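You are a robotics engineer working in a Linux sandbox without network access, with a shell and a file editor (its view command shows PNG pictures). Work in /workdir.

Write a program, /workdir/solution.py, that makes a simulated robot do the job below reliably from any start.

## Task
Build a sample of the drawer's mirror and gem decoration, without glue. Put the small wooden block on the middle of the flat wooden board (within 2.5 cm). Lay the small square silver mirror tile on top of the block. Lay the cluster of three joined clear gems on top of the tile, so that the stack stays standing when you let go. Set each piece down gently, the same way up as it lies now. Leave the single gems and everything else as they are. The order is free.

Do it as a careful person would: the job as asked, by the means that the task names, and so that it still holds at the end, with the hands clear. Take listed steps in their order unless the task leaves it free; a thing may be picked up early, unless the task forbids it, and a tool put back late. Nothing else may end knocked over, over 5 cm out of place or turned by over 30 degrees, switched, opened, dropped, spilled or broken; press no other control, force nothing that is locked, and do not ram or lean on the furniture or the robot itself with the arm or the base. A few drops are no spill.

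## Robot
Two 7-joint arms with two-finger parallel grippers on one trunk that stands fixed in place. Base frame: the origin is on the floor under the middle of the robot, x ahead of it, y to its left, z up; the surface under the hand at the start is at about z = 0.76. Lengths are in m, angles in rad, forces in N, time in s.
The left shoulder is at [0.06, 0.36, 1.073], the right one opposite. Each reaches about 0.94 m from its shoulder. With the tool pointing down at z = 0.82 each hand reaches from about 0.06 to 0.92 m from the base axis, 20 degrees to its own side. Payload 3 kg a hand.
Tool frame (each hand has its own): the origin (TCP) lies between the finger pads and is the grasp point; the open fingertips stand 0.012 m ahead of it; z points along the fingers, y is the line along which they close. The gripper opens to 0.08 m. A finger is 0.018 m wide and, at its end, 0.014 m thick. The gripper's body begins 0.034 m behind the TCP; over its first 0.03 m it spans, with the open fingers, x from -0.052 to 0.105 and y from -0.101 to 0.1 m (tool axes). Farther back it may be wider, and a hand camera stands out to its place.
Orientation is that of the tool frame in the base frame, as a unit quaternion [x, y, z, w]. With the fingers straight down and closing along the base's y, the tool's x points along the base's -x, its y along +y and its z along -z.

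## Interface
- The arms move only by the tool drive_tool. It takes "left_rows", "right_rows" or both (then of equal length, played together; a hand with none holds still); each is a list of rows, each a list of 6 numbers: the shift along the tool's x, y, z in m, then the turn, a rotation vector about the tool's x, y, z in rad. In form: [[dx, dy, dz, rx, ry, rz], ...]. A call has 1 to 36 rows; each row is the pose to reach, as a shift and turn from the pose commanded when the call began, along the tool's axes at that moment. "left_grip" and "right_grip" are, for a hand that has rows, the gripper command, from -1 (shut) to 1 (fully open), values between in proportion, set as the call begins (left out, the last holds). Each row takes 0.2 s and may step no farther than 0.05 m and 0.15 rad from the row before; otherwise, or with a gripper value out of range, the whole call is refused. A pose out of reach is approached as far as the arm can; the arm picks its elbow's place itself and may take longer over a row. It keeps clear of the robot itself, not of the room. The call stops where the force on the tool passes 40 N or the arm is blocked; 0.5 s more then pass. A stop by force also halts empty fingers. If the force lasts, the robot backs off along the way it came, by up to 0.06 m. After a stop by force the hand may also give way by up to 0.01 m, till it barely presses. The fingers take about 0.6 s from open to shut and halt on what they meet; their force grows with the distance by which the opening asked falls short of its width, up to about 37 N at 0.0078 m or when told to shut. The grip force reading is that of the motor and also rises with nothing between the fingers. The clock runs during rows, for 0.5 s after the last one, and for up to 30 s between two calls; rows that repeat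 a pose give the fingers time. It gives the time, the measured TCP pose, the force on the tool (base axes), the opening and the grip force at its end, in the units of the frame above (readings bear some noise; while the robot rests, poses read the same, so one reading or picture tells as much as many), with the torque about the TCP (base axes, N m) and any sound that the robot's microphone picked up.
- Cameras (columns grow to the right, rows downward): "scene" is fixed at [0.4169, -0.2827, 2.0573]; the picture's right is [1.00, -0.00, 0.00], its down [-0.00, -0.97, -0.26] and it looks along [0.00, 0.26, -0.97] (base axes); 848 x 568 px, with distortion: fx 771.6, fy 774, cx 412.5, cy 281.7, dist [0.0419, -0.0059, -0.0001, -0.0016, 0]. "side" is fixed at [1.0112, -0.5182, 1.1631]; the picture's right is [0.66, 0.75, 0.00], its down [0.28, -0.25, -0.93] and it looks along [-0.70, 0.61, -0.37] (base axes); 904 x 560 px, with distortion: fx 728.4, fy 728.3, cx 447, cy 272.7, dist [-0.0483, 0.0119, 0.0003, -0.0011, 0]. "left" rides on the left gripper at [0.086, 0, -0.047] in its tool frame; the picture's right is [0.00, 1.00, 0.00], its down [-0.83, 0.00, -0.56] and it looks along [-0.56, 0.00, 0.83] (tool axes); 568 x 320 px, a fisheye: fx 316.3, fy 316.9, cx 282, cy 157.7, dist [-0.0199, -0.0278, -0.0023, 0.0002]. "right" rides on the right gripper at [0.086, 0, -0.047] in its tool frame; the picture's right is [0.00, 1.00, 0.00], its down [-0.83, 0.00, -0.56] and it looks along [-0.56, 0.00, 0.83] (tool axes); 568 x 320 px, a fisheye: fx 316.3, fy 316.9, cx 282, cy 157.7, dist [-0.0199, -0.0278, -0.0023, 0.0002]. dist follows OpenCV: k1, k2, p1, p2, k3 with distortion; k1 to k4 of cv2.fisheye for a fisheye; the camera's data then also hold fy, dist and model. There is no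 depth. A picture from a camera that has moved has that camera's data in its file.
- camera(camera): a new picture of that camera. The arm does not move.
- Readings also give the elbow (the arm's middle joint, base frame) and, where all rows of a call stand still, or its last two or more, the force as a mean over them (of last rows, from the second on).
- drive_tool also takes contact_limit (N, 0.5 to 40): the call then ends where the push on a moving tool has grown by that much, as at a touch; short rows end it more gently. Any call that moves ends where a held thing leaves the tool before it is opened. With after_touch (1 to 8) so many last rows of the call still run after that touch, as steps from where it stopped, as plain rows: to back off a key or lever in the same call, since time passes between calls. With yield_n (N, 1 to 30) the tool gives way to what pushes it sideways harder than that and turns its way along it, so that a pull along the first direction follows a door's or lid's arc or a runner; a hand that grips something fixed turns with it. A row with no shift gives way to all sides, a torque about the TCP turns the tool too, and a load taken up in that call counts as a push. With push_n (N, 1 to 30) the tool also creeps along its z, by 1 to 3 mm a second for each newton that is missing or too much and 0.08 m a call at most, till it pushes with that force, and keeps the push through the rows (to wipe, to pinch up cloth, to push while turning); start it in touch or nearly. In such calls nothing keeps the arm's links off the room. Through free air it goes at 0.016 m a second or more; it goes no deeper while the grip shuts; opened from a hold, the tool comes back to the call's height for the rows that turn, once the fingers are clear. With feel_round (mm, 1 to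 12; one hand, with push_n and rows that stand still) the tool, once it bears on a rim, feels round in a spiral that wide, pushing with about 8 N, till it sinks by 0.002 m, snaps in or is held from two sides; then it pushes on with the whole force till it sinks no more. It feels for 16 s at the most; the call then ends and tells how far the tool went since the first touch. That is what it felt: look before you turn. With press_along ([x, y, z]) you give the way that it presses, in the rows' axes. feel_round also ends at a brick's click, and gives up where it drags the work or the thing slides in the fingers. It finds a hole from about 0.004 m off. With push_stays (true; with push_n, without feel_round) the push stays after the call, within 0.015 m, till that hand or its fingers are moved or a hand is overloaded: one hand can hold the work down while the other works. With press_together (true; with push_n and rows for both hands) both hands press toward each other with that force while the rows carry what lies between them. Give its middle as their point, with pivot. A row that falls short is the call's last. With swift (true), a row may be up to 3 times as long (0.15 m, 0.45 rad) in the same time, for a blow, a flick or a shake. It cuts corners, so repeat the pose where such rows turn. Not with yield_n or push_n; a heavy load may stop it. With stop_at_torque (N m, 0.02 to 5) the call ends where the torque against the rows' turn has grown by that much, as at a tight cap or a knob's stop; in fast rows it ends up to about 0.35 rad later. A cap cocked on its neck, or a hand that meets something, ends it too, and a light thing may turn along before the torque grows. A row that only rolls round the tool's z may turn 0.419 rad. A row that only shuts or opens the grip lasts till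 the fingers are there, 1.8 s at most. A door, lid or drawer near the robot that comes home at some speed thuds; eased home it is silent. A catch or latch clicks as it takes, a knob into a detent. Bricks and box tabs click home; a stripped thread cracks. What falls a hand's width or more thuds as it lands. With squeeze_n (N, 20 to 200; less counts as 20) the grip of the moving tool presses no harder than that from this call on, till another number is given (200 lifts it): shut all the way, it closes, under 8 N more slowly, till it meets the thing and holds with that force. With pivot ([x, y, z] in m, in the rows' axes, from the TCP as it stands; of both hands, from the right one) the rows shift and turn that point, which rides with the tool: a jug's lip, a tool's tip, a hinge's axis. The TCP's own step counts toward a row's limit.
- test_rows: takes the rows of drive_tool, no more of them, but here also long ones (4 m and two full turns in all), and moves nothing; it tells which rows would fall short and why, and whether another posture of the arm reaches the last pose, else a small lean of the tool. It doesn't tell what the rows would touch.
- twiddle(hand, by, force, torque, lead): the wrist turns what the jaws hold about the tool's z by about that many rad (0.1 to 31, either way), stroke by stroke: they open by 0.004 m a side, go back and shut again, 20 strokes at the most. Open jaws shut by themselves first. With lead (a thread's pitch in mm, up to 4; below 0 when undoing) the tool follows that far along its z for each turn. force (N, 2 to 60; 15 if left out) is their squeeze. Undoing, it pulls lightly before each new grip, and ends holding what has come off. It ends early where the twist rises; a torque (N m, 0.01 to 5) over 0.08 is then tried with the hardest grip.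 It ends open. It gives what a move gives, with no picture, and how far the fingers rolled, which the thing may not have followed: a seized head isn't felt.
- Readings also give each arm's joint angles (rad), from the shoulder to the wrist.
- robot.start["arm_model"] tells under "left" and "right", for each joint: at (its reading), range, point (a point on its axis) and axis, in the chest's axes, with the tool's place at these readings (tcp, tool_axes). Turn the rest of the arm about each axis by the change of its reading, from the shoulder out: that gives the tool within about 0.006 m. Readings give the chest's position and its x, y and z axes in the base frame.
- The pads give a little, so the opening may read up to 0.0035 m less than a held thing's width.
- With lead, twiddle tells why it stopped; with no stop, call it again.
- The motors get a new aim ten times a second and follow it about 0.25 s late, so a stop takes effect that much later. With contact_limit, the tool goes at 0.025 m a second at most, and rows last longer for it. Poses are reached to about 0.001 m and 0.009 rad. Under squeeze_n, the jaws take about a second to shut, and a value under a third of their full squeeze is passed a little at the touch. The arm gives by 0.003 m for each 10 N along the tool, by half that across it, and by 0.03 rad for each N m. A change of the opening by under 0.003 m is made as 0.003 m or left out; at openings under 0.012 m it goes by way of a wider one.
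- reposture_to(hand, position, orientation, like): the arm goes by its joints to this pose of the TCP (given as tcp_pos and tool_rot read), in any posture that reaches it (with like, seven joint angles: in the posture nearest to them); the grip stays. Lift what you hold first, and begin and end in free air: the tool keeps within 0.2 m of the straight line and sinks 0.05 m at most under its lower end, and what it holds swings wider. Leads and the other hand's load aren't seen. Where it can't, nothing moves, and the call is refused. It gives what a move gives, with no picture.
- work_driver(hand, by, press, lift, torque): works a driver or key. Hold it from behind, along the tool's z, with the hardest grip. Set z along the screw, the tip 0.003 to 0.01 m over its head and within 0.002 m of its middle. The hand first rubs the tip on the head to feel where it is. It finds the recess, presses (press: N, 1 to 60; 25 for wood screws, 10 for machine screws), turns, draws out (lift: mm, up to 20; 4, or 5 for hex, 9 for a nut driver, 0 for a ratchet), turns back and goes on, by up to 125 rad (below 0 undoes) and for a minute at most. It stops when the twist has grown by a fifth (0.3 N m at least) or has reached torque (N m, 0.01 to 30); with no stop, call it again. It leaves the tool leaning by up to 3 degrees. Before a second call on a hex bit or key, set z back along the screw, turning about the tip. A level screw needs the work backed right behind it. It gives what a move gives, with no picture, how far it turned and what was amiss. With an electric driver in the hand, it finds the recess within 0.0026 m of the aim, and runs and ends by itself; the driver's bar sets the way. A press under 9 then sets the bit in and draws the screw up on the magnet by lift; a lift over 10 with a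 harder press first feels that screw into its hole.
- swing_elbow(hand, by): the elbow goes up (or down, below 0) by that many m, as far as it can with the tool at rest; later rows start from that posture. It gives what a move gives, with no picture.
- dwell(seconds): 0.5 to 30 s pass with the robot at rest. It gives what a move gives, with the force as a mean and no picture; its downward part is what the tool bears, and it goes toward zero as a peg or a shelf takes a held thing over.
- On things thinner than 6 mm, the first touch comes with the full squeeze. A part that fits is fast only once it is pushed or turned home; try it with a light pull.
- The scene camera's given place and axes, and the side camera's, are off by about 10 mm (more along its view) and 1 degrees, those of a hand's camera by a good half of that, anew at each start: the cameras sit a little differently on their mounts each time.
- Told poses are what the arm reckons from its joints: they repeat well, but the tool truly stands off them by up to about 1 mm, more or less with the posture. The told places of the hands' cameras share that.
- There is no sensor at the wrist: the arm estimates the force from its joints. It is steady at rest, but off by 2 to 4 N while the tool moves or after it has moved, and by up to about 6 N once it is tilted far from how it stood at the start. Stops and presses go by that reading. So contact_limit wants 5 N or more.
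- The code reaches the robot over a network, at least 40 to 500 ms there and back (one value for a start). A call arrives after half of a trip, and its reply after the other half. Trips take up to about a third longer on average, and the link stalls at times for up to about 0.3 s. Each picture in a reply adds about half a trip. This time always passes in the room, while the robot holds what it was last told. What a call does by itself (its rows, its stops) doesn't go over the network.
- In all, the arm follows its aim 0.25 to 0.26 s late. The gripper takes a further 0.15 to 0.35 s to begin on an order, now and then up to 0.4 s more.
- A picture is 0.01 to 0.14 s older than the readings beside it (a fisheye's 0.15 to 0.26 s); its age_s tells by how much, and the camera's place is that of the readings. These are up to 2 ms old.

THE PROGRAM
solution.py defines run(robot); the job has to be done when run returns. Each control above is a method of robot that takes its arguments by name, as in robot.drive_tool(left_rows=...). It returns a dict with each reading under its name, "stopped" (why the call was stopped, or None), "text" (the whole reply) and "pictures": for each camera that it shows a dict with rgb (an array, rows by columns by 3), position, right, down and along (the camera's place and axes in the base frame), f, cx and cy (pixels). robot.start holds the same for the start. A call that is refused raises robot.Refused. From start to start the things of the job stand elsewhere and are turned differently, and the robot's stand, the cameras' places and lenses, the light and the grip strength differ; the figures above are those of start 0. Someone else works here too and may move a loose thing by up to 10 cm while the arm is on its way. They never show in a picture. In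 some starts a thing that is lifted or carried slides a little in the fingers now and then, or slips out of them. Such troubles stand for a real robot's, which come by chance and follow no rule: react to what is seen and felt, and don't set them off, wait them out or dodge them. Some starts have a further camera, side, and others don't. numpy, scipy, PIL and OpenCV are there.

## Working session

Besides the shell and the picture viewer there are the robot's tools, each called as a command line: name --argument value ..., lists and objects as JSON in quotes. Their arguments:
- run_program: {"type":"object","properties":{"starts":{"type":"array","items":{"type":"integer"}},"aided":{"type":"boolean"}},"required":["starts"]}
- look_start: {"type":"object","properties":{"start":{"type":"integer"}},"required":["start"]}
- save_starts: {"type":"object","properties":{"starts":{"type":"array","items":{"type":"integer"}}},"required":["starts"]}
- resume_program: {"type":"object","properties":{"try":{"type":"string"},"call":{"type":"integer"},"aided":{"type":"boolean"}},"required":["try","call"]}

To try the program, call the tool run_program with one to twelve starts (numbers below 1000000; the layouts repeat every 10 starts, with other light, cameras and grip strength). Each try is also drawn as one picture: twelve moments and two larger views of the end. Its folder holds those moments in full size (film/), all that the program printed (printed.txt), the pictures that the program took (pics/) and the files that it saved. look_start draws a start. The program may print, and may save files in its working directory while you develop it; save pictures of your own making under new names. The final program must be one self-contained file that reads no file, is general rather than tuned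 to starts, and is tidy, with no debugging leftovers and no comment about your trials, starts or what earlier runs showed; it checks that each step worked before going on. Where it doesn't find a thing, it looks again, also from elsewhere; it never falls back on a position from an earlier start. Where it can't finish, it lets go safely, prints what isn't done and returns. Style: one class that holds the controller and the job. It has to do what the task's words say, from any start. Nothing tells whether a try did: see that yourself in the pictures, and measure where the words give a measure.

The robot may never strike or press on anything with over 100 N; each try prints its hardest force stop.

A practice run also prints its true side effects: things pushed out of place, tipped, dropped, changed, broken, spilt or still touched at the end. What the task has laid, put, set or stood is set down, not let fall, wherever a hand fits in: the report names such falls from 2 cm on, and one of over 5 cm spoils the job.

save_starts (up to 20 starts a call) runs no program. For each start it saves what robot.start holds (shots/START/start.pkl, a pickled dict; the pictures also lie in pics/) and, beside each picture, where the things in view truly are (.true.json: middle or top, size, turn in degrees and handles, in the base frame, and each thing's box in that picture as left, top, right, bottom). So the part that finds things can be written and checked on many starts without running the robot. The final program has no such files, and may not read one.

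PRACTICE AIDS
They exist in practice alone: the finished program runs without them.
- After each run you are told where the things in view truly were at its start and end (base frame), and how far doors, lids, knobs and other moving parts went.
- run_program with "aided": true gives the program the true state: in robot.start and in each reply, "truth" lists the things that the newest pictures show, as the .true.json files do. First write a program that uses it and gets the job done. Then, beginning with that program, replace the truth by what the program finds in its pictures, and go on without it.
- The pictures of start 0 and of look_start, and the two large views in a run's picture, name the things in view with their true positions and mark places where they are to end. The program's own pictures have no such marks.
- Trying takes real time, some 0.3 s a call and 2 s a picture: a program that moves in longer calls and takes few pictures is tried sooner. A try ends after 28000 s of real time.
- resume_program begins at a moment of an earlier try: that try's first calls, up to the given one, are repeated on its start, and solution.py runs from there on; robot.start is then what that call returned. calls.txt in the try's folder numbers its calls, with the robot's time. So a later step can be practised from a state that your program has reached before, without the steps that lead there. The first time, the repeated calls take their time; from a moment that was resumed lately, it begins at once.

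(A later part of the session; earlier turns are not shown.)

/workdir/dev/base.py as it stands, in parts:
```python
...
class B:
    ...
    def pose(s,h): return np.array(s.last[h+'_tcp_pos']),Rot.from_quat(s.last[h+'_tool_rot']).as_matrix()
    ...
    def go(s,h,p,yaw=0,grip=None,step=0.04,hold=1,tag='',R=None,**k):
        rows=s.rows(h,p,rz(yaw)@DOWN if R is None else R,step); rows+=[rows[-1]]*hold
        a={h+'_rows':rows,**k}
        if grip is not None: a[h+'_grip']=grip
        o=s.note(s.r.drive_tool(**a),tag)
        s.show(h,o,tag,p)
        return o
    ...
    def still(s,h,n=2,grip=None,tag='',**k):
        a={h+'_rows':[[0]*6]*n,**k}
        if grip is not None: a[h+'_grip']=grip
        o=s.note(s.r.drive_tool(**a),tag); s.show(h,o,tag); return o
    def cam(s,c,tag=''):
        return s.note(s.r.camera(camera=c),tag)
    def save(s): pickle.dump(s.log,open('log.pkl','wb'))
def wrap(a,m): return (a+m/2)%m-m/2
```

View /tmp/m.png

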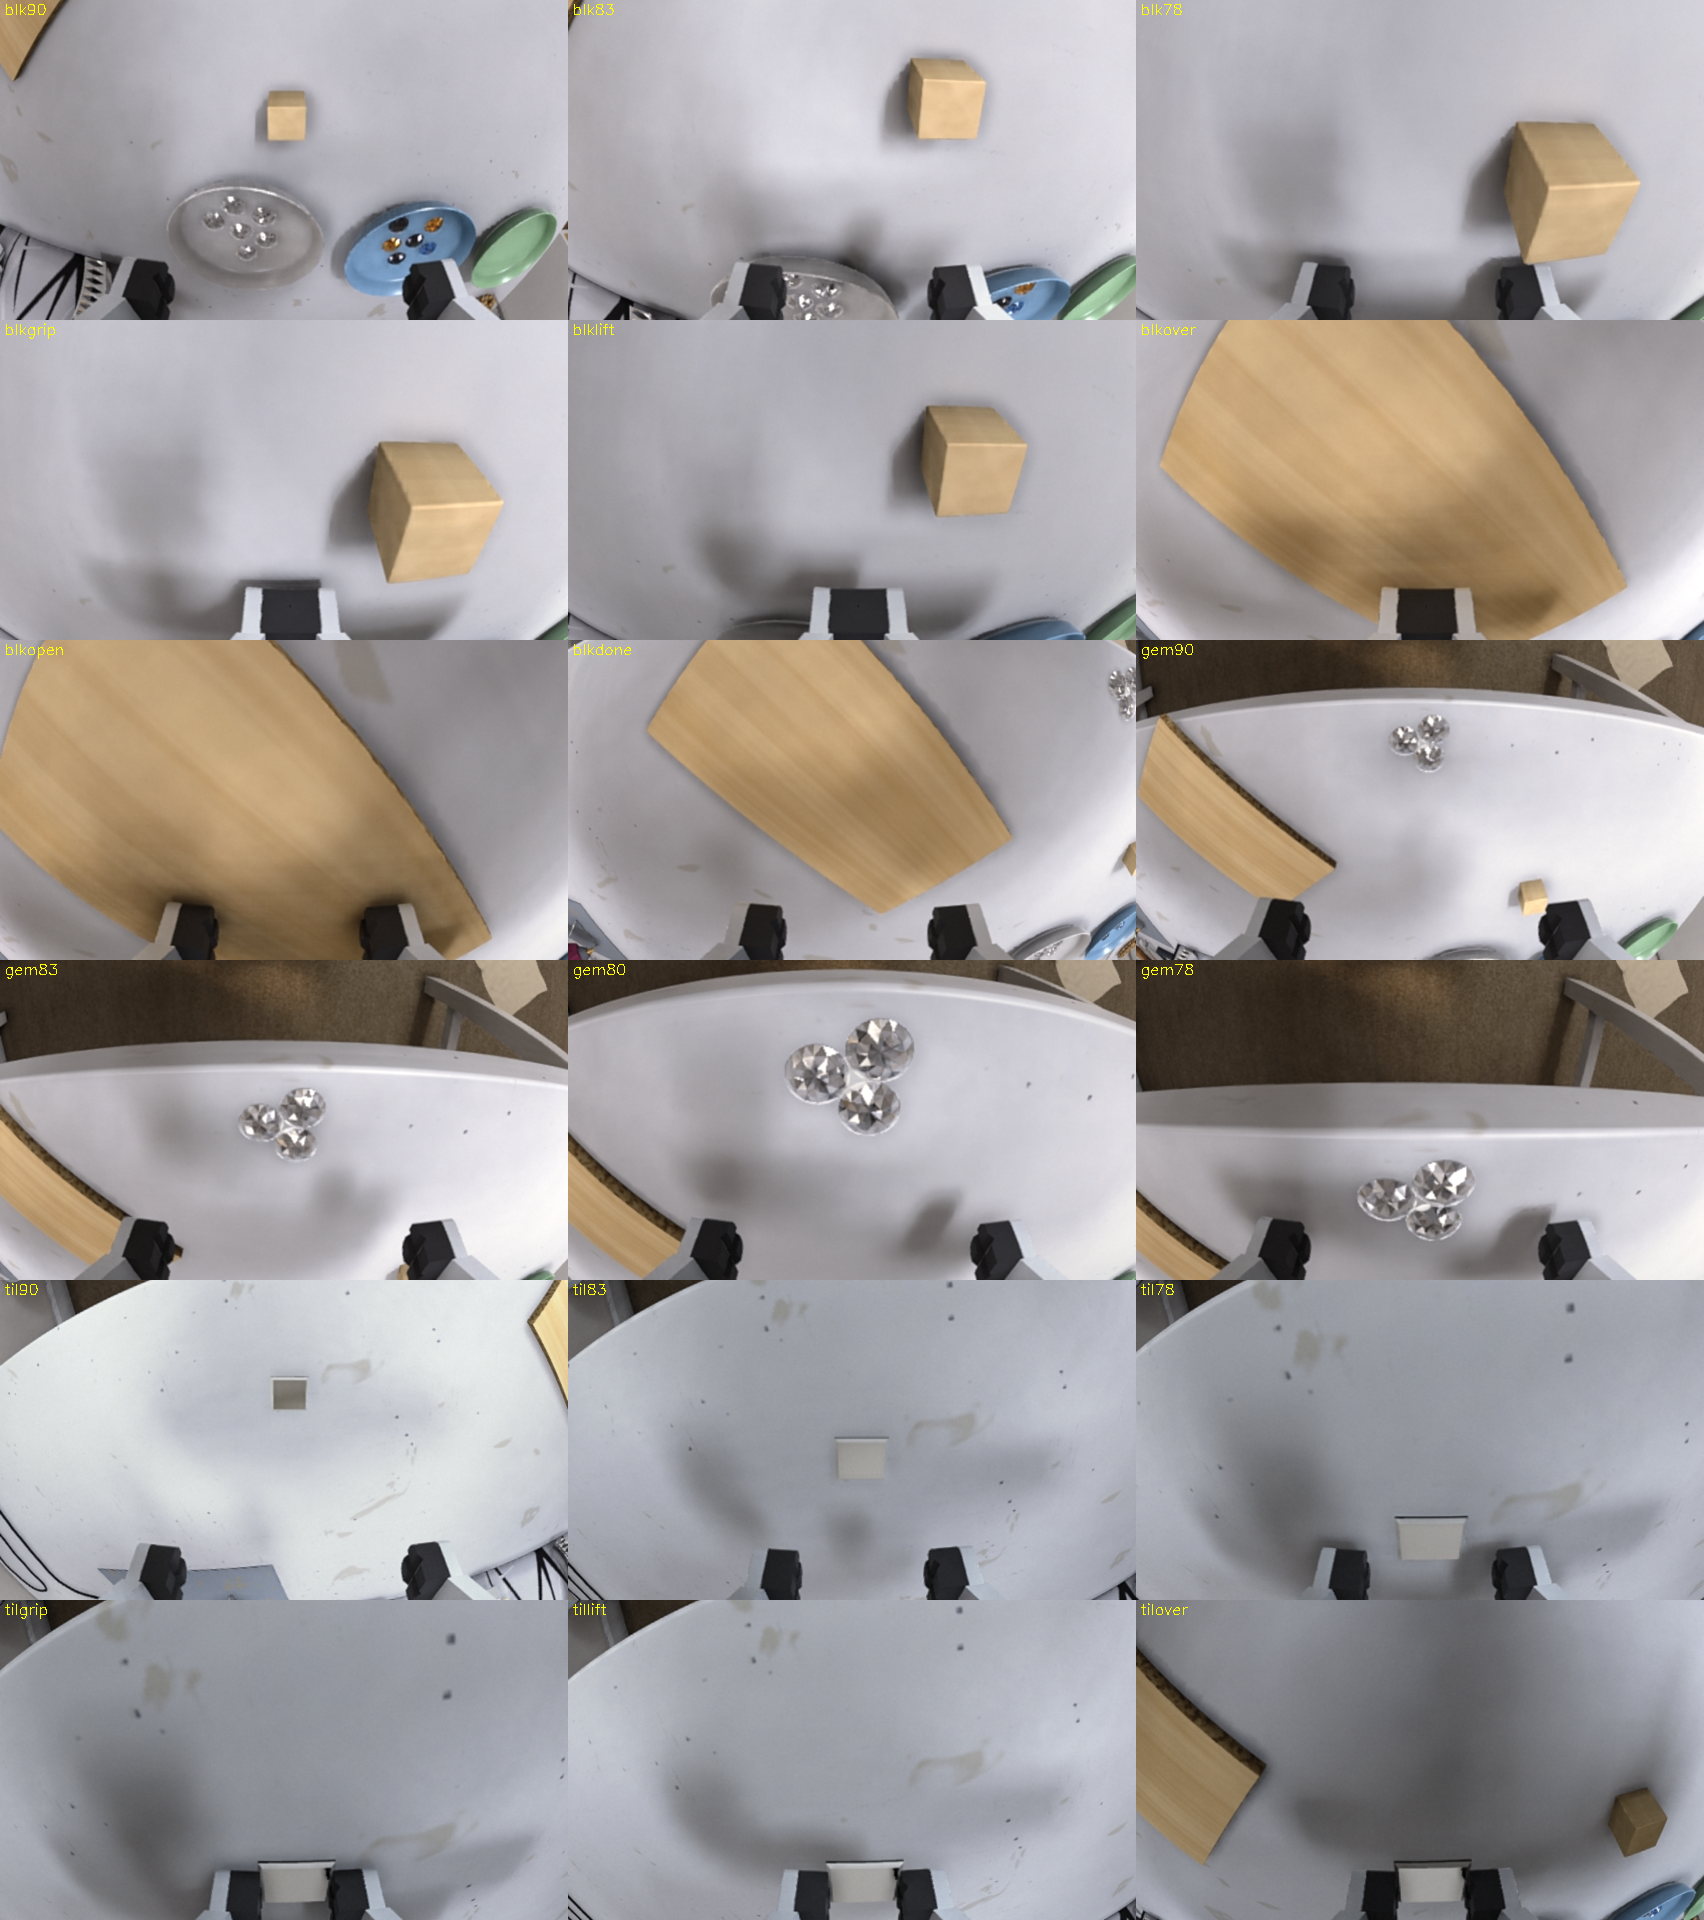

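```bash
cd /workdir; grep -ho '{"name": "\(trimmed drawer\|hot glue gun\|silicone mat\)[^}]*}' shots/16/pics/000_scene.true.json; cat dev/base.py > solution.py; cat >> solution.py <<'EOF'
def run(robot):
    b=B(robot)
    def T(n): return np.array(b.truth[n]['centre'])
    def Y(n): return np.radians(b.truth[n]['yaw'])
    def park(h,tag='park'):
        p,R=b.pose(h)
        if p[2]<0.88: b.go(h,[p[0],p[1],0.9],R=R,hold=0)
        b.go(h,[0.30,0.55 if h=='left' else -0.55,1.05],0,grip=1,tag=tag)
    def fwd(y): return np.array([np.cos(y),np.sin(y),0])
    def calib(h):
        c=T('trial board')
        for i,(y,z,d) in enumerate([(0,0.96,0.04),(-1.0,0.93,0.03),(1.0,0.93,0.03),(0,0.86,0.0)]):
            p=c-d*fwd(y); p[2]=z
            b.go(h,p,y,grip=1,tag='cal'); b.cam(h,f'cal{i}')
    def gyaw(n):
        return wrap(Y(n),np.pi/2) if n!='gem cluster' else wrap(Y(n)+GEM,np.pi/3)
    GEM=0.0
    def pick(h,n,k):
        for att in range(3):
            for z,dx in ((0.90,0),(0.83,0.02),(0.80,0.0)):
                for rep in range(3):
                    c=T(n); y=gyaw(n); p=c+dx*fwd(y); p[2]=z
                    b.go(h,p,y,grip=(0.5 if k=='gem' else 0.1),tag=k); b.cam(h,f'{k}{int(z*100)}')
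                    if np.linalg.norm(T(n)-c)<0.003: break
                    print('MOVED',n,c,T(n),'at',z)
            c=T(n); z0=b.truth[n]['foot_top_z'][0]
            if k=='blk': b.go(h,[c[0],c[1],z0+0.017],y)
            else:
                b.go(h,[c[0],c[1],z0+0.018],y)
                b.go(h,[c[0],c[1],z0+0.008],y,contact_limit=5,step=0.001,tag='touch',hold=0)
            o=b.still(h,1,grip=-1,squeeze_n=20,tag='grip'); b.cam(h,k+'grip')
            if o[h+'_width']>0.015: return b.pose(h)[0][2]-z0
            b.still(h,1,grip=0.5)
    def place(h,n,k,tgt,off):
        p,R=b.pose(h); top=b.truth[tgt]['foot_top_z'][1]
        b.go(h,[p[0],p[1],top+off+0.008],R=R,tag='lift'); b.cam(h,k+'lift')
        print('  held',b.truth[n])
        y=0 if k!='til' else wrap(Y(tgt),np.pi/2)
        for dx in (0.05,0.0):
            c=T(tgt); p=c+dx*fwd(y); p[2]=top+off+0.008
            o=b.go(h,p,y,step=0.025,tag='carry'); b.cam(h,k+f'over{int(dx*100)}')
            print('  held',b.truth[n],'target',b.truth[tgt])
            if o[h+'_width']<0.015: print('LOST',o['text']); return False
        c=T(tgt); p=b.pose(h)[0]; p[:2]+=(c-T(n))[:2]
        b.go(h,p,y); p[2]=top+off-0.006
        o=b.go(h,p,y,contact_limit=5,step=0.001,tag='set',hold=0); b.cam(h,k+'set')
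        print('  expected z',top+off, b.truth[n])
        w=o[h+'_width']
        b.still(h,1,grip=(w+0.012)/0.04-1,tag='open')
        p=b.pose(h)[0]; b.go(h,[p[0],p[1],p[2]+0.03],y); b.cam(h,k+'up')
        p=c+0.02*fwd(y); p[2]=0.86
        b.go(h,p,y,grip=1); b.cam(h,k+'done')
        print('  done',b.truth[n],b.truth[tgt])
        return True
    try:
        park('left'); park('right'); b.cam('scene','survey')
        c=T('trial board')
        for h,s in(('left',1),('right',-1)):
            b.go(h,[c[0]-0.15,s*0.30,1.03],0,tag='survey'); b.cam(h,'survey')
        calib('left')
        prev='left'
        for h,n,k,tgt in (('left','wooden block','blk','trial board'),('right','mirror tile','til','wooden block'),('left','gem cluster','gem','mirror tile')):
            if h!=prev:
                park(prev)
                if h=='right': calib(h)
            prev=h
            for att in range(3):
                off=pick(h,n,k)
                if off is None: break
                if place(h,n,k,tgt,off): break
                p,R=b.pose(h); b.go(h,[p[0],p[1],0.95],R=R,grip=1); b.cam(h,'lost'); b.cam('scene','lost'); print(b.truth[n])
        park(prev); b.cam('scene','end')
    finally: b.save()
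EOF
python3 - <<'EOF'
import pickle,numpy as np,cv2
L=pickle.load(open('/workdir/runs/002_start0/log.pkl','rb'))
def proj(p,X):
    v=(X-p['position'])@np.array([p['right'],p['down'],p['along']]).T
    r=np.hypot(v[...,0],v[...,1]); th=np.arctan2(r,v[...,2]); k=p['dist']
    d=th*(1+k[0]*th**2+k[1]*th**4+k[2]*th**6+k[3]*th**8)/np.maximum(r,1e-9)
    return (p['cx']+p['f']*d*v[...,0]).astype('f4'),(p['cy']+p['fy']*d*v[...,1]).astype('f4')
for tag,o,tr in L:
    if tag=='gem80':
        p=o['pictures']['left']; c=tr['gem cluster']['centre']; g=np.arange(-300,300)*0.0001
        X=np.stack(np.broadcast_arrays(c[0]+g[None],c[1]-g[:,None],0.762),-1)
        im=cv2.remap(p['rgb'],*proj(p,X),cv2.INTER_CUBIC)[...,::-1].copy()
        a=np.radians(tr['gem cluster']['yaw']); cv2.line(im,(300,300),(int(300+200*np.cos(a)),int(300-200*np.sin(a))),(0,0,255))
        cv2.imwrite('/tmp/m.png',im)
EOF
```

```text
{"name": "hot glue gun", "centre": [0.805, -0.428, 0.832], "size": [0.238, 0.074, 0.142], "yaw": 90.0, "tilt": 0, "foot_top_z": [0.761, 0.903], "box": [171, 89, 224, 178]}
{"name": "silicone mat", "centre": [0.805, -0.4, 0.761], "size": [0.25, 0.19, 0.002], "yaw": -90.0, "tilt": 0, "foot_top_z": [0.76, 0.762], "box": [148, 91, 257, 207]}
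{"name": "trimmed drawer", "centre": [1.007, 0.0, 0.841], "size": [0.45, 0.367, 0.161], "yaw": -90.0, "tilt": 0, "foot_top_z": [0.76, 0.921], "box": [20, 193, 268, 467]}
```

View /tmp/m.png

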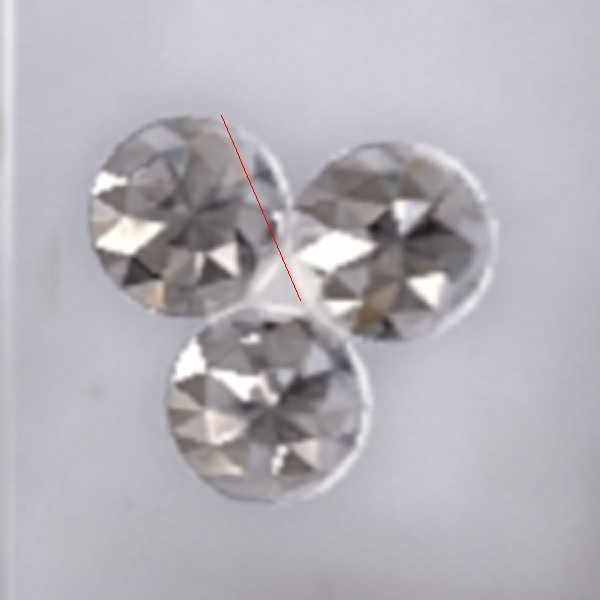

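run_program --starts '[0,1,2,3,4]' --aided true

```text
start 0: the program ran to its end; ended at 200 s after 129 calls; force stops 3, the hardest at 40 N; side effects: none; picture: runs/003_start0/film.png
truly, at the start (base frame, m): wooden block middle [0.64, 0.292, 0.772], turned 8.0 degrees; trial board middle [0.522, 0.038, 0.764], turned -137.0 degrees; mirror tile middle [0.518, -0.268, 0.761], turned 168.0 degrees; gem cluster middle [0.452, 0.213, 0.763], turned 113.0 degrees; clear gem middle [0.736, 0.288, 0.767], turned 154.0 degrees; clear gem middle [0.728, 0.263, 0.767], turned -137.0 degrees; white dish middle [0.755, 0.275, 0.773], turned -90.0 degrees; black gem middle [0.732, 0.405, 0.767], turned 67.0 degrees; clear gem middle [0.757, 0.271, 0.767], turned -133.0 degrees; clear gem middle [0.764, 0.293, 0.767], turned -67.0 degrees; clear gem middle [0.749, 0.247, 0.767], turned -8.0 degrees; orange gem middle [0.73, 0.442, 0.767], turned 91.0 degrees; orange gem middle [0.759, 0.409, 0.767], turned -83.0 degrees; blue dish middle [0.755, 0.425, 0.773], turned -90.0 degrees; clear gem middle [0.785, 0.277, 0.767], turned -128.0 degrees; black gem middle [0.752, 0.431, 0.767], turned -136.0 degrees
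truly, at the end (base frame, m): wooden block middle [0.522, 0.042, 0.781], turned 1.0 degrees; trial board middle [0.522, 0.042, 0.764], turned -135.0 degrees; mirror tile middle [0.573, -0.017, 0.761], turned -167.0 degrees; gem cluster middle [0.573, -0.017, 0.765], turned 117.0 degrees
truly, parts that move: glue gun switch slides from 0 (shut) to 10 (open) mm: 0 at the start, 0 to 0 on the way, 0 at the end; glue gun trigger slides from 0 (shut) to 14 (open) mm: -0 at the start, -0 to -0 on the way, -0 at the end
 0.778]}
carry left t 180.0 aim [ 0.623  -0.017   0.7822] at [0.6233, -0.0167, 0.7825] [-0.001, 1.0, -0.001, 0.001] F [1.0, -0.6, -0.3] w 0.0356 18.5 stop None []
  held {'name': 'gem cluster', 'centre': [0.621, -0.012, 0.774], 'size': [0.04, 0.038, 0.006], 'yaw': 116.0, 'tilt': 2, 'foot_top_z': [0.77, 0.778]} target {'name': 'mirror tile', 'centre': [0.573, -0.017, 0.761], 'size': [0.024, 0.024, 0.002], 'yaw': -167.0, 'tilt': 0, 'foot_top_z': [0.76, 0.762]}
carry left t 182.6 aim [ 0.573  -0.017   0.7822] at [0.573, -0.017, 0.7821] [-0.001, 1.0, 0.0, 0.001] F [0.8, -1.0, -0.1] w 0.0356 18.9 stop None []
  held {'name': 'gem cluster', 'centre': [0.571, -0.012, 0.774], 'size': [0.04, 0.038, 0.006], 'yaw': 116.0, 'tilt': 2, 'foot_top_z': [0.77, 0.778]} target {'name': 'mirror tile', 'centre': [0.573, -0.017, 0.761], 'size': [0.024, 0.024, 0.002], 'yaw': -167.0, 'tilt': 0, 'foot_top_z': [0.76, 0.762]}
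 left t 184.6 aim [ 0.575  -0.022   0.7821] at [0.5751, -0.0223, 0.7824] [-0.001, 1.0, 0.0, 0.001] F [0.4, 0.4, -1.0] w 0.0356 17.9 stop None []
set left t 186.5 aim [ 0.575  -0.022   0.7682] at [0.5752, -0.0224, 0.781] [-0.001, 1.0, 0.0, 0.001] F [1.2, 0.3, -0.4] w 0.0356 18.0 stop stopped in row 5 (left hand): the force on the tool changed by as much as was asked; the commanded pose now lies on the row's line, as far along as the tool got []
  expected z 0.7742 {'name': 'gem cluster', 'centre': [0.573, -0.018, 0.773], 'size': [0.04, 0.038, 0.006], 'yaw': 116.0, 'tilt': 2, 'foot_top_z': [0.769, 0.777]}
open left t 188.4 aim None at [0.5752, -0.0224, 0.781] [-0.001, 1.0, 0.0, 0.001] F [0.7, 0.2, -0.5] w 0.0476 0.0 stop None []
 left t 189.9 aim [ 0.5752 -0.0224  0.811 ] at [0.5757, -0.022, 0.8106] [0.004, 1.0, 0.0, -0.003] F [0.1, -0.3, -0.9] w 0.0476 0.1 stop None []
 left t 192.2 aim [ 0.593 -0.017  0.86 ] at [0.5932, -0.0171, 0.861] [-0.001, 1.0, 0.0, 0.0] F [0.9, -0.4, -0.5] w 0.08 0.1 stop None []
  done {'name': 'gem cluster', 'centre': [0.573, -0.017, 0.765], 'size': [0.04, 0.038, 0.006], 'yaw': 117.0, 'tilt': 0, 'foot_top_z': [0.762, 0.768]} {'name': 'mirror tile', 'centre': [0.573, -0.017, 0.761], 'size': [0.024, 0.024, 0.002], 'yaw': -167.0, 'tilt': 0, 'foot_top_z': [0.76, 0.762]}
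 left t 194.0 aim [ 0.5932 -0.0171  0.9   ] at [0.5924, -0.0173, 0.8996] [-0.001, 1.0, 0.0, 0.0] F [0.7, 0.3, -1.2] w 0.08 0.0 stop None []
park left t 198.6 aim [0.3  0.55 1.05] at [0.2984, 0.5487, 1.051] [-0.001, 1.0, 0.0, 0.001] F [1.3, -1.3, -0.6] w 0.08 0.1 stop None []

start 1: the program ran to its end; ended at 158 s after 110 calls; force stops 4, the hardest at 40 N; side effects: mirror tile on the floor; trial board was pushed out of place; dish white was pushed out of place; dish blue was pushed out of place; picture: runs/003_start1/film.png
truly, at the start (base frame, m): wooden block middle [0.539, 0.427, 0.772], turned 133.0 degrees; trial board middle [0.605, 0.137, 0.764], turned -6.0 degrees; mirror tile middle [0.493, -0.065, 0.761], turned -163.0 degrees; gem cluster middle [0.608, 0.257, 0.763], turned -7.0 degrees; black gem middle [0.732, 0.455, 0.767], turned 67.0 degrees; orange gem middle [0.73, 0.492, 0.767], turned 91.0 degrees; clear gem middle [0.736, 0.338, 0.767], turned 155.0 degrees; clear gem middle [0.728, 0.313, 0.767], turned -137.0 degrees
truly, at the end (base frame, m): wooden block middle [0.501, -0.092, 0.772], turned 61.0 degrees; trial board middle [0.453, -0.143, 0.764], turned -30.0 degrees; mirror tile middle [0.828, 0.338, 0.001], turned 138.0 degrees; gem cluster middle [0.829, 0.338, 0.763], turned 116.0 degrees
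truly, parts that move: glue gun switch slides from 0 (shut) to 10 (open) mm: 0 at the start, 0 to 0 on the way, 0 at the end; glue gun trigger slides from 0 (shut) to 14 (open) mm: -0 at the start, -0 to -0 on the way, -0 at the end
0353 18.6 stop stopped in row 15 (left hand): the force on the tool passed its limit at 40 N (the readings are from after the stop); the commanded pose is now the measured one []
  held {'name': 'gem cluster', 'centre': [0.53, -0.082, 0.772], 'size': [0.04, 0.038, 0.006], 'yaw': 116.0, 'tilt': 0, 'foot_top_z': [0.769, 0.775]} target {'name': 'mirror tile', 'centre': [0.561, 0.039, 0.046], 'size': [0.024, 0.024, 0.002], 'yaw': 79.0, 'tilt': 93, 'foot_top_z': [0.033, 0.06]}
carry left t 139.8 aim [0.561 0.039 0.782] at [0.5604, 0.0403, 0.7826] [-0.002, 1.0, 0.001, -0.002] F [0.9, 1.1, 0.3] w 0.0353 18.6 stop None []
  held {'name': 'gem cluster', 'centre': [0.558, 0.044, 0.774], 'size': [0.04, 0.038, 0.006], 'yaw': 116.0, 'tilt': 0, 'foot_top_z': [0.77, 0.777]} target {'name': 'mirror tile', 'centre': [0.828, 0.338, 0.001], 'size': [0.024, 0.024, 0.002], 'yaw': 138.0, 'tilt': 0, 'foot_top_z': [0.0, 0.002]}
 left t 143.2 aim [0.8304 0.3343 0.7826] at [0.8306, 0.3338, 0.781] [0.001, 1.0, -0.001, 0.001] F [0.1, -0.1, 1.0] w 0.0353 18.5 stop None []
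set left t 146.8 aim [0.8304 0.3343 0.768 ] at [0.8311, 0.3341, 0.7723] [0.001, 1.0, -0.001, 0.0] F [0.8, 0.1, 1.4] w 0.0353 18.4 stop stopped in row 14 (left hand): the force on the tool changed by as much as was asked; the commanded pose now lies on the row's line, as far along as the tool got []
  expected z 0.774 {'name': 'gem cluster', 'centre': [0.829, 0.338, 0.763], 'size': [0.04, 0.038, 0.006], 'yaw': 116.0, 'tilt': 0, 'foot_top_z': [0.76, 0.766]}
open left t 148.7 aim None at [0.8311, 0.3341, 0.7723] [0.001, 1.0, -0.001, 0.001] F [0.8, 0.2, 1.2] w 0.0475 0.1 stop None []
 left t 149.9 aim [0.8311 0.3341 0.8023] at [0.8316, 0.3342, 0.8026] [0.001, 1.0, -0.002, 0.001] F [0.8, 0.5, -0.7] w 0.0475 0.2 stop None []
 left t 151.7 aim [0.848 0.338 0.86 ] at [0.8477, 0.3377, 0.8593] [-0.003, 1.0, 0.002, -0.003] F [0.3, 1.0, 0.3] w 0.0794 0.1 stop None []
  done {'name': 'gem cluster', 'centre': [0.829, 0.338, 0.763], 'size': [0.04, 0.038, 0.006], 'yaw': 116.0, 'tilt': 0, 'foot_top_z': [0.76, 0.766]} {'name': 'mirror tile', 'centre': [0.828, 0.338, 0.001], 'size': [0.024, 0.024, 0.002], 'yaw': 138.0, 'tilt': 0, 'foot_top_z': [0.0, 0.002]}
 left t 153.4 aim [0.8477 0.3377 0.9   ] at [0.8476, 0.3376, 0.8994] [-0.003, 1.0, 0.002, -0.003] F [0.1, 0.6, -1.2] w 0.0794 0.0 stop None []
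park left t 157.6 aim [0.3  0.55 1.05] at [0.2999, 0.5506, 1.0493] [0.001, 1.0, -0.001, 0.002] F [1.2, 0.8, -1.4] w 0.0794 0.0 stop None []

start 2: the program ran to its end; ended at 176 s after 112 calls; force stops 0; side effects: none; picture: runs/003_start2/film.png
truly, at the start (base frame, m): wooden block middle [0.584, 0.368, 0.772], turned -97.0 degrees; trial board middle [0.673, 0.028, 0.764], turned 162.0 degrees; mirror tile middle [0.657, -0.335, 0.761], turned 90.0 degrees; gem cluster middle [0.748, 0.151, 0.763], turned 76.0 degrees; clear gem middle [0.878, 0.313, 0.767], turned -137.0 degrees; clear gem middle [0.886, 0.338, 0.767], turned 154.0 degrees; clear gem middle [0.899, 0.297, 0.767], turned -8.0 degrees; white dish middle [0.905, 0.325, 0.773], turned -90.0 degrees; clear gem middle [0.907, 0.321, 0.767], turned -133.0 degrees; clear gem middle [0.914, 0.343, 0.767], turned -67.0 degrees; black gem middle [0.882, 0.455, 0.767], turned 67.0 degrees; clear gem middle [0.935, 0.327, 0.767], turned -128.0 degrees; orange gem middle [0.88, 0.492, 0.767], turned 91.0 degrees; orange gem middle [0.909, 0.459, 0.767], turned -83.0 degrees; blue dish middle [0.905, 0.475, 0.773], turned -90.0 degrees; black gem middle [0.902, 0.481, 0.767], turned -136.0 degrees
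truly, at the end (base frame, m): wooden block middle [0.673, 0.028, 0.781], turned -90.0 degrees; trial board middle [0.673, 0.028, 0.764], turned 162.0 degrees; mirror tile middle [0.674, 0.027, 0.794], turned 90.0 degrees; gem cluster middle [0.675, 0.027, 0.798], turned 179.0 degrees
truly, parts that move: glue gun switch slides from 0 (shut) to 10 (open) mm: 0 at the start, 0 to 0 on the way, 0 at the end; glue gun trigger slides from 0 (shut) to 14 (open) mm: -0 at the start, -0 to -0 on the way, -0 at the end
t': 1, 'foot_top_z': [0.803, 0.81]}
carry left t 156.9 aim [0.724  0.027  0.8164] at [0.7236, 0.0266, 0.8172] [0.0, 1.0, 0.001, 0.002] F [0.2, -1.4, 2.3] w 0.036 16.4 stop None []
  held {'name': 'gem cluster', 'centre': [0.724, 0.027, 0.807], 'size': [0.04, 0.038, 0.006], 'yaw': 179.0, 'tilt': 0, 'foot_top_z': [0.804, 0.81]} target {'name': 'mirror tile', 'centre': [0.674, 0.027, 0.794], 'size': [0.024, 0.024, 0.002], 'yaw': 90.0, 'tilt': 0, 'foot_top_z': [0.793, 0.795]}
carry left t 158.9 aim [0.674  0.027  0.8164] at [0.674, 0.0275, 0.8162] [-0.001, 1.0, -0.001, -0.001] F [0.6, -0.1, 0.8] w 0.036 16.8 stop None []
  held {'name': 'gem cluster', 'centre': [0.674, 0.028, 0.806], 'size': [0.04, 0.038, 0.006], 'yaw': 179.0, 'tilt': 0, 'foot_top_z': [0.803, 0.809]} target {'name': 'mirror tile', 'centre': [0.674, 0.027, 0.794], 'size': [0.024, 0.024, 0.002], 'yaw': 90.0, 'tilt': 0, 'foot_top_z': [0.793, 0.795]}
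 left t 160.7 aim [0.674  0.0265 0.8162] at [0.674, 0.0261, 0.8161] [0.0, 1.0, -0.001, -0.001] F [1.0, -0.2, 0.4] w 0.036 16.2 stop None []
set left t 163.9 aim [0.674  0.0265 0.8024] at [0.6748, 0.0268, 0.808] [0.0, 1.0, 0.003, 0.002] F [-0.1, -2.1, 1.8] w 0.036 16.6 stop stopped in row 12 (left hand): the force on the tool changed by as much as was asked; the commanded pose now lies on the row's line, as far along as the tool got []
  expected z 0.8084 {'name': 'gem cluster', 'centre': [0.675, 0.027, 0.798], 'size': [0.04, 0.038, 0.006], 'yaw': 179.0, 'tilt': 0, 'foot_top_z': [0.795, 0.801]}
open left t 165.9 aim None at [0.6748, 0.0268, 0.8079] [0.0, 1.0, 0.002, 0.002] F [-0.1, -2.2, 1.6] w 0.048 0.1 stop None []
 left t 167.2 aim [0.6748 0.0268 0.8379] at [0.6748, 0.0267, 0.8377] [0.0, 1.0, -0.001, -0.001] F [0.0, -1.5, 0.2] w 0.048 0.1 stop None []
 left t 169.0 aim [0.694 0.027 0.86 ] at [0.694, 0.0268, 0.8606] [0.0, 1.0, -0.001, -0.002] F [0.4, -0.4, 0.5] w 0.0801 0.0 stop None []
  done {'name': 'gem cluster', 'centre': [0.675, 0.027, 0.798], 'size': [0.04, 0.038, 0.006], 'yaw': 179.0, 'tilt': 0, 'foot_top_z': [0.795, 0.801]} {'name': 'mirror tile', 'centre': [0.674, 0.027, 0.794], 'size': [0.024, 0.024, 0.002], 'yaw': 90.0, 'tilt': 0, 'foot_top_z': [0.793, 0.795]}
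 left t 170.6 aim [0.694  0.0268 0.9   ] at [0.6934, 0.0271, 0.8996] [-0.001, 1.0, 0.0, -0.001] F [-0.5, -1.4, -0.3] w 0.0801 0.0 stop None []
park left t 175.1 aim [0.3  0.55 1.05] at [0.3001, 0.5494, 1.0488] [0.002, 1.0, -0.001, 0.001] F [0.4, -2.2, 0.3] w 0.0801 0.1 stop None []

start 3: the program ran to its end; ended at 167 s after 139 calls; force stops 0; side effects: mirror tile tipped; trial board was pushed out of place; picture: runs/003_start3/film.png
truly, at the start (base frame, m): wooden block middle [0.636, 0.14, 0.772], turned -166.0 degrees; trial board middle [0.493, -0.04, 0.764], turned -73.0 degrees; mirror tile middle [0.44, -0.484, 0.761], turned -79.0 degrees; gem cluster middle [0.586, 0.114, 0.763], turned 166.0 degrees; clear gem middle [0.728, 0.213, 0.767], turned -137.0 degrees; clear gem middle [0.749, 0.197, 0.767], turned -8.0 degrees; clear gem middle [0.736, 0.238, 0.767], turned 155.0 degrees; white dish middle [0.755, 0.225, 0.773], turned -90.0 degrees; clear gem middle [0.757, 0.221, 0.767], turned -133.0 degrees; clear gem middle [0.764, 0.243, 0.767], turned -67.0 degrees; clear gem middle [0.785, 0.227, 0.767], turned -128.0 degrees; black gem middle [0.732, 0.355, 0.767], turned 67.0 degrees; orange gem middle [0.759, 0.359, 0.767], turned -83.0 degrees; blue dish middle [0.755, 0.375, 0.773], turned -90.0 degrees; black gem middle [0.752, 0.381, 0.767], turned -136.0 degrees; orange gem middle [0.73, 0.392, 0.767], turned 91.0 degrees
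truly, at the end (base frame, m): wooden block middle [0.52, -0.043, 0.772], turned -179.0 degrees; trial board middle [0.442, -0.044, 0.764], turned -81.0 degrees; mirror tile middle [0.519, -0.043, 0.785], turned 91.0 degrees; gem cluster middle [0.519, -0.043, 0.789], turned -179.0 degrees
truly, parts that move: glue gun switch slides from 0 (shut) to 10 (open) mm: 0 at the start, 0 to 0 on the way, 0 at the end; glue gun trigger slides from 0 (shut) to 14 (open) mm: -0 at the start, -0 to -0 on the way, -0 at the end
 left t 151.2 aim [ 0.569  -0.043   0.8065] at [0.5695, -0.0437, 0.8073] [0.002, 1.0, -0.002, 0.0] F [1.9, 1.0, 1.3] w 0.0361 18.0 stop None []
  held {'name': 'gem cluster', 'centre': [0.568, -0.043, 0.798], 'size': [0.04, 0.038, 0.006], 'yaw': -179.0, 'tilt': 1, 'foot_top_z': [0.795, 0.802]} target {'name': 'mirror tile', 'centre': [0.519, -0.043, 0.785], 'size': [0.024, 0.024, 0.002], 'yaw': 91.0, 'tilt': 180, 'foot_top_z': [0.784, 0.786]}
carry left t 152.9 aim [ 0.519  -0.043   0.8065] at [0.5187, -0.0427, 0.8061] [-0.003, 1.0, 0.002, -0.002] F [0.7, 1.0, 3.6] w 0.0361 18.3 stop None []
  held {'name': 'gem cluster', 'centre': [0.518, -0.043, 0.798], 'size': [0.04, 0.038, 0.006], 'yaw': -178.0, 'tilt': 1, 'foot_top_z': [0.794, 0.801]} target {'name': 'mirror tile', 'centre': [0.519, -0.043, 0.785], 'size': [0.024, 0.024, 0.002], 'yaw': 91.0, 'tilt': 180, 'foot_top_z': [0.784, 0.786]}
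 left t 154.2 aim [ 0.5197 -0.0427  0.8061] at [0.5192, -0.0425, 0.8059] [0.001, 1.0, 0.0, 0.002] F [-0.2, -0.2, 2.3] w 0.0361 18.0 stop None []
set left t 156.9 aim [ 0.5197 -0.0427  0.7925] at [0.5196, -0.0429, 0.7978] [0.001, 1.0, 0.0, 0.002] F [-0.7, 0.9, 4.6] w 0.0361 17.7 stop stopped in row 10 (left hand): the force on the tool changed by as much as was asked; the commanded pose now lies on the row's line, as far along as the tool got []
  expected z 0.7985 {'name': 'gem cluster', 'centre': [0.519, -0.043, 0.789], 'size': [0.04, 0.038, 0.006], 'yaw': -179.0, 'tilt': 1, 'foot_top_z': [0.786, 0.793]}
open left t 158.4 aim None at [0.5196, -0.0429, 0.7978] [0.001, 1.0, 0.0, 0.002] F [-0.9, 1.0, 4.4] w 0.0481 0.0 stop None []
 left t 159.5 aim [ 0.5196 -0.0429  0.8278] at [0.5202, -0.0426, 0.828] [-0.003, 1.0, -0.003, -0.001] F [-0.3, -0.4, 2.6] w 0.0481 0.0 stop None []
 left t 160.8 aim [ 0.539 -0.043  0.86 ] at [0.5384, -0.0434, 0.8598] [0.001, 1.0, 0.002, -0.003] F [1.2, -1.0, 2.7] w 0.08 0.1 stop None []
  done {'name': 'gem cluster', 'centre': [0.519, -0.043, 0.789], 'size': [0.04, 0.038, 0.006], 'yaw': -179.0, 'tilt': 0, 'foot_top_z': [0.786, 0.792]} {'name': 'mirror tile', 'centre': [0.519, -0.043, 0.785], 'size': [0.024, 0.024, 0.002], 'yaw': 91.0, 'tilt': 180, 'foot_top_z': [0.784, 0.786]}
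 left t 162.1 aim [ 0.5384 -0.0434  0.9   ] at [0.5383, -0.0432, 0.8998] [0.001, 1.0, 0.002, -0.003] F [0.0, 1.6, 1.1] w 0.08 0.1 stop None []
park left t 166.4 aim [0.3  0.55 1.05] at [0.3, 0.5496, 1.0493] [0.002, 1.0, 0.0, 0.003] F [0.8, 0.5, 1.8] w 0.08 0.0 stop None []

start 4: the program ran to its end; ended at 189 s after 118 calls; force stops 0; side effects: none; picture: runs/003_start4/film.png
truly, at the start (base frame, m): wooden block middle [0.661, 0.171, 0.772], turned -172.0 degrees; trial board middle [0.616, -0.062, 0.764], turned -51.0 degrees; mirror tile middle [0.701, -0.425, 0.761], turned -85.0 degrees; gem cluster middle [0.684, 0.273, 0.763], turned 104.0 degrees; glue gun switch middle [0.855, -0.452, 0.887], slid to 0.0 (shut 0.0, open 0.01); glue stick middle [0.855, -0.502, 0.893], turned -90.0 degrees; hot glue gun middle [0.855, -0.478, 0.832], turned 90.0 degrees; glue gun trigger middle [0.855, -0.48, 0.808], slid to -0.0 (shut 0.0, open 0.014); clear gem middle [0.778, 0.263, 0.767], turned -137.0 degrees; clear gem middle [0.799, 0.247, 0.767], turned -8.0 degrees; clear gem middle [0.786, 0.288, 0.767], turned 154.0 degrees; silicone mat middle [0.855, -0.45, 0.761], turned -90.0 degrees; white dish middle [0.805, 0.275, 0.773], turned -90.0 degrees; clear gem middle [0.807, 0.271, 0.767], turned -133.0 degrees; clear gem middle [0.814, 0.293, 0.767], turned -67.0 degrees; clear gem middle [0.835, 0.277, 0.767], turned -128.0 degrees
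truly, at the end (base frame, m): wooden block middle [0.616, -0.062, 0.781], turned 180.0 degrees; trial board middle [0.616, -0.062, 0.764], turned -51.0 degrees; mirror tile middle [0.616, -0.062, 0.794], turned -90.0 degrees; gem cluster middle [0.616, -0.061, 0.798], turned 0.0 degrees
truly, parts that move: glue gun switch slides from 0 (shut) to 10 (open) mm: 0 at the start, 0 to 0 on the way, 0 at the end; glue gun trigger slides from 0 (shut) to 14 (open) mm: -0 at the start, -0 to -0 on the way, -0 at the end
t t 169.3 aim [ 0.666  -0.062   0.8153] at [0.6653, -0.062, 0.8148] [0.004, 1.0, -0.001, -0.001] F [-0.2, 0.6, 0.1] w 0.036 20.2 stop None []
  held {'name': 'gem cluster', 'centre': [0.666, -0.062, 0.806], 'size': [0.04, 0.038, 0.006], 'yaw': 0.0, 'tilt': 0, 'foot_top_z': [0.803, 0.809]} target {'name': 'mirror tile', 'centre': [0.616, -0.062, 0.794], 'size': [0.024, 0.024, 0.002], 'yaw': -90.0, 'tilt': 0, 'foot_top_z': [0.793, 0.795]}
carry left t 171.4 aim [ 0.616  -0.062   0.8153] at [0.6169, -0.0615, 0.8156] [-0.001, 1.0, -0.001, -0.001] F [0.8, 0.4, -0.6] w 0.036 20.8 stop None []
  held {'name': 'gem cluster', 'centre': [0.617, -0.062, 0.806], 'size': [0.04, 0.038, 0.006], 'yaw': 0.0, 'tilt': 0, 'foot_top_z': [0.803, 0.809]} target {'name': 'mirror tile', 'centre': [0.616, -0.062, 0.794], 'size': [0.024, 0.024, 0.002], 'yaw': -90.0, 'tilt': 0, 'foot_top_z': [0.793, 0.795]}
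 left t 173.3 aim [ 0.6159 -0.0615  0.8156] at [0.6163, -0.0621, 0.8156] [-0.001, 1.0, 0.004, 0.001] F [0.4, 0.8, 0.1] w 0.036 20.5 stop None []
set left t 176.6 aim [ 0.6159 -0.0615  0.8013] at [0.6159, -0.0613, 0.8077] [-0.001, 1.0, -0.001, -0.001] F [0.1, 0.1, 1.1] w 0.036 20.8 stop stopped in row 12 (left hand): the force on the tool changed by as much as was asked; the commanded pose now lies on the row's line, as far along as the tool got []
  expected z 0.8073 {'name': 'gem cluster', 'centre': [0.616, -0.061, 0.798], 'size': [0.04, 0.038, 0.006], 'yaw': 0.0, 'tilt': 0, 'foot_top_z': [0.795, 0.801]}
open left t 178.5 aim None at [0.6159, -0.0613, 0.8077] [-0.001, 1.0, -0.001, -0.001] F [0.1, 0.2, 1.0] w 0.048 0.0 stop None []
 left t 179.8 aim [ 0.6159 -0.0613  0.8377] at [0.6152, -0.0614, 0.8375] [-0.001, 1.0, -0.001, -0.001] F [0.4, 0.3, 0.6] w 0.048 0.0 stop None []
 left t 182.2 aim [ 0.636 -0.062  0.86 ] at [0.6358, -0.062, 0.8604] [-0.001, 1.0, 0.002, 0.004] F [0.8, 0.6, -0.5] w 0.0801 0.0 stop None []
  done {'name': 'gem cluster', 'centre': [0.616, -0.061, 0.798], 'size': [0.04, 0.038, 0.006], 'yaw': 0.0, 'tilt': 0, 'foot_top_z': [0.795, 0.801]} {'name': 'mirror tile', 'centre': [0.616, -0.062, 0.794], 'size': [0.024, 0.024, 0.002], 'yaw': -90.0, 'tilt': 0, 'foot_top_z': [0.793, 0.795]}
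 left t 183.9 aim [ 0.6358 -0.062   0.9   ] at [0.6365, -0.0622, 0.8993] [-0.001, 1.0, 0.002, 0.004] F [0.2, 0.7, -0.4] w 0.0801 0.0 stop None []
park left t 188.6 aim [0.3  0.55 1.05] at [0.3017, 0.5508, 1.0496] [0.0, 1.0, -0.002, -0.002] F [0.6, -0.4, 0.0] w 0.0801 0.0 stop None []
```

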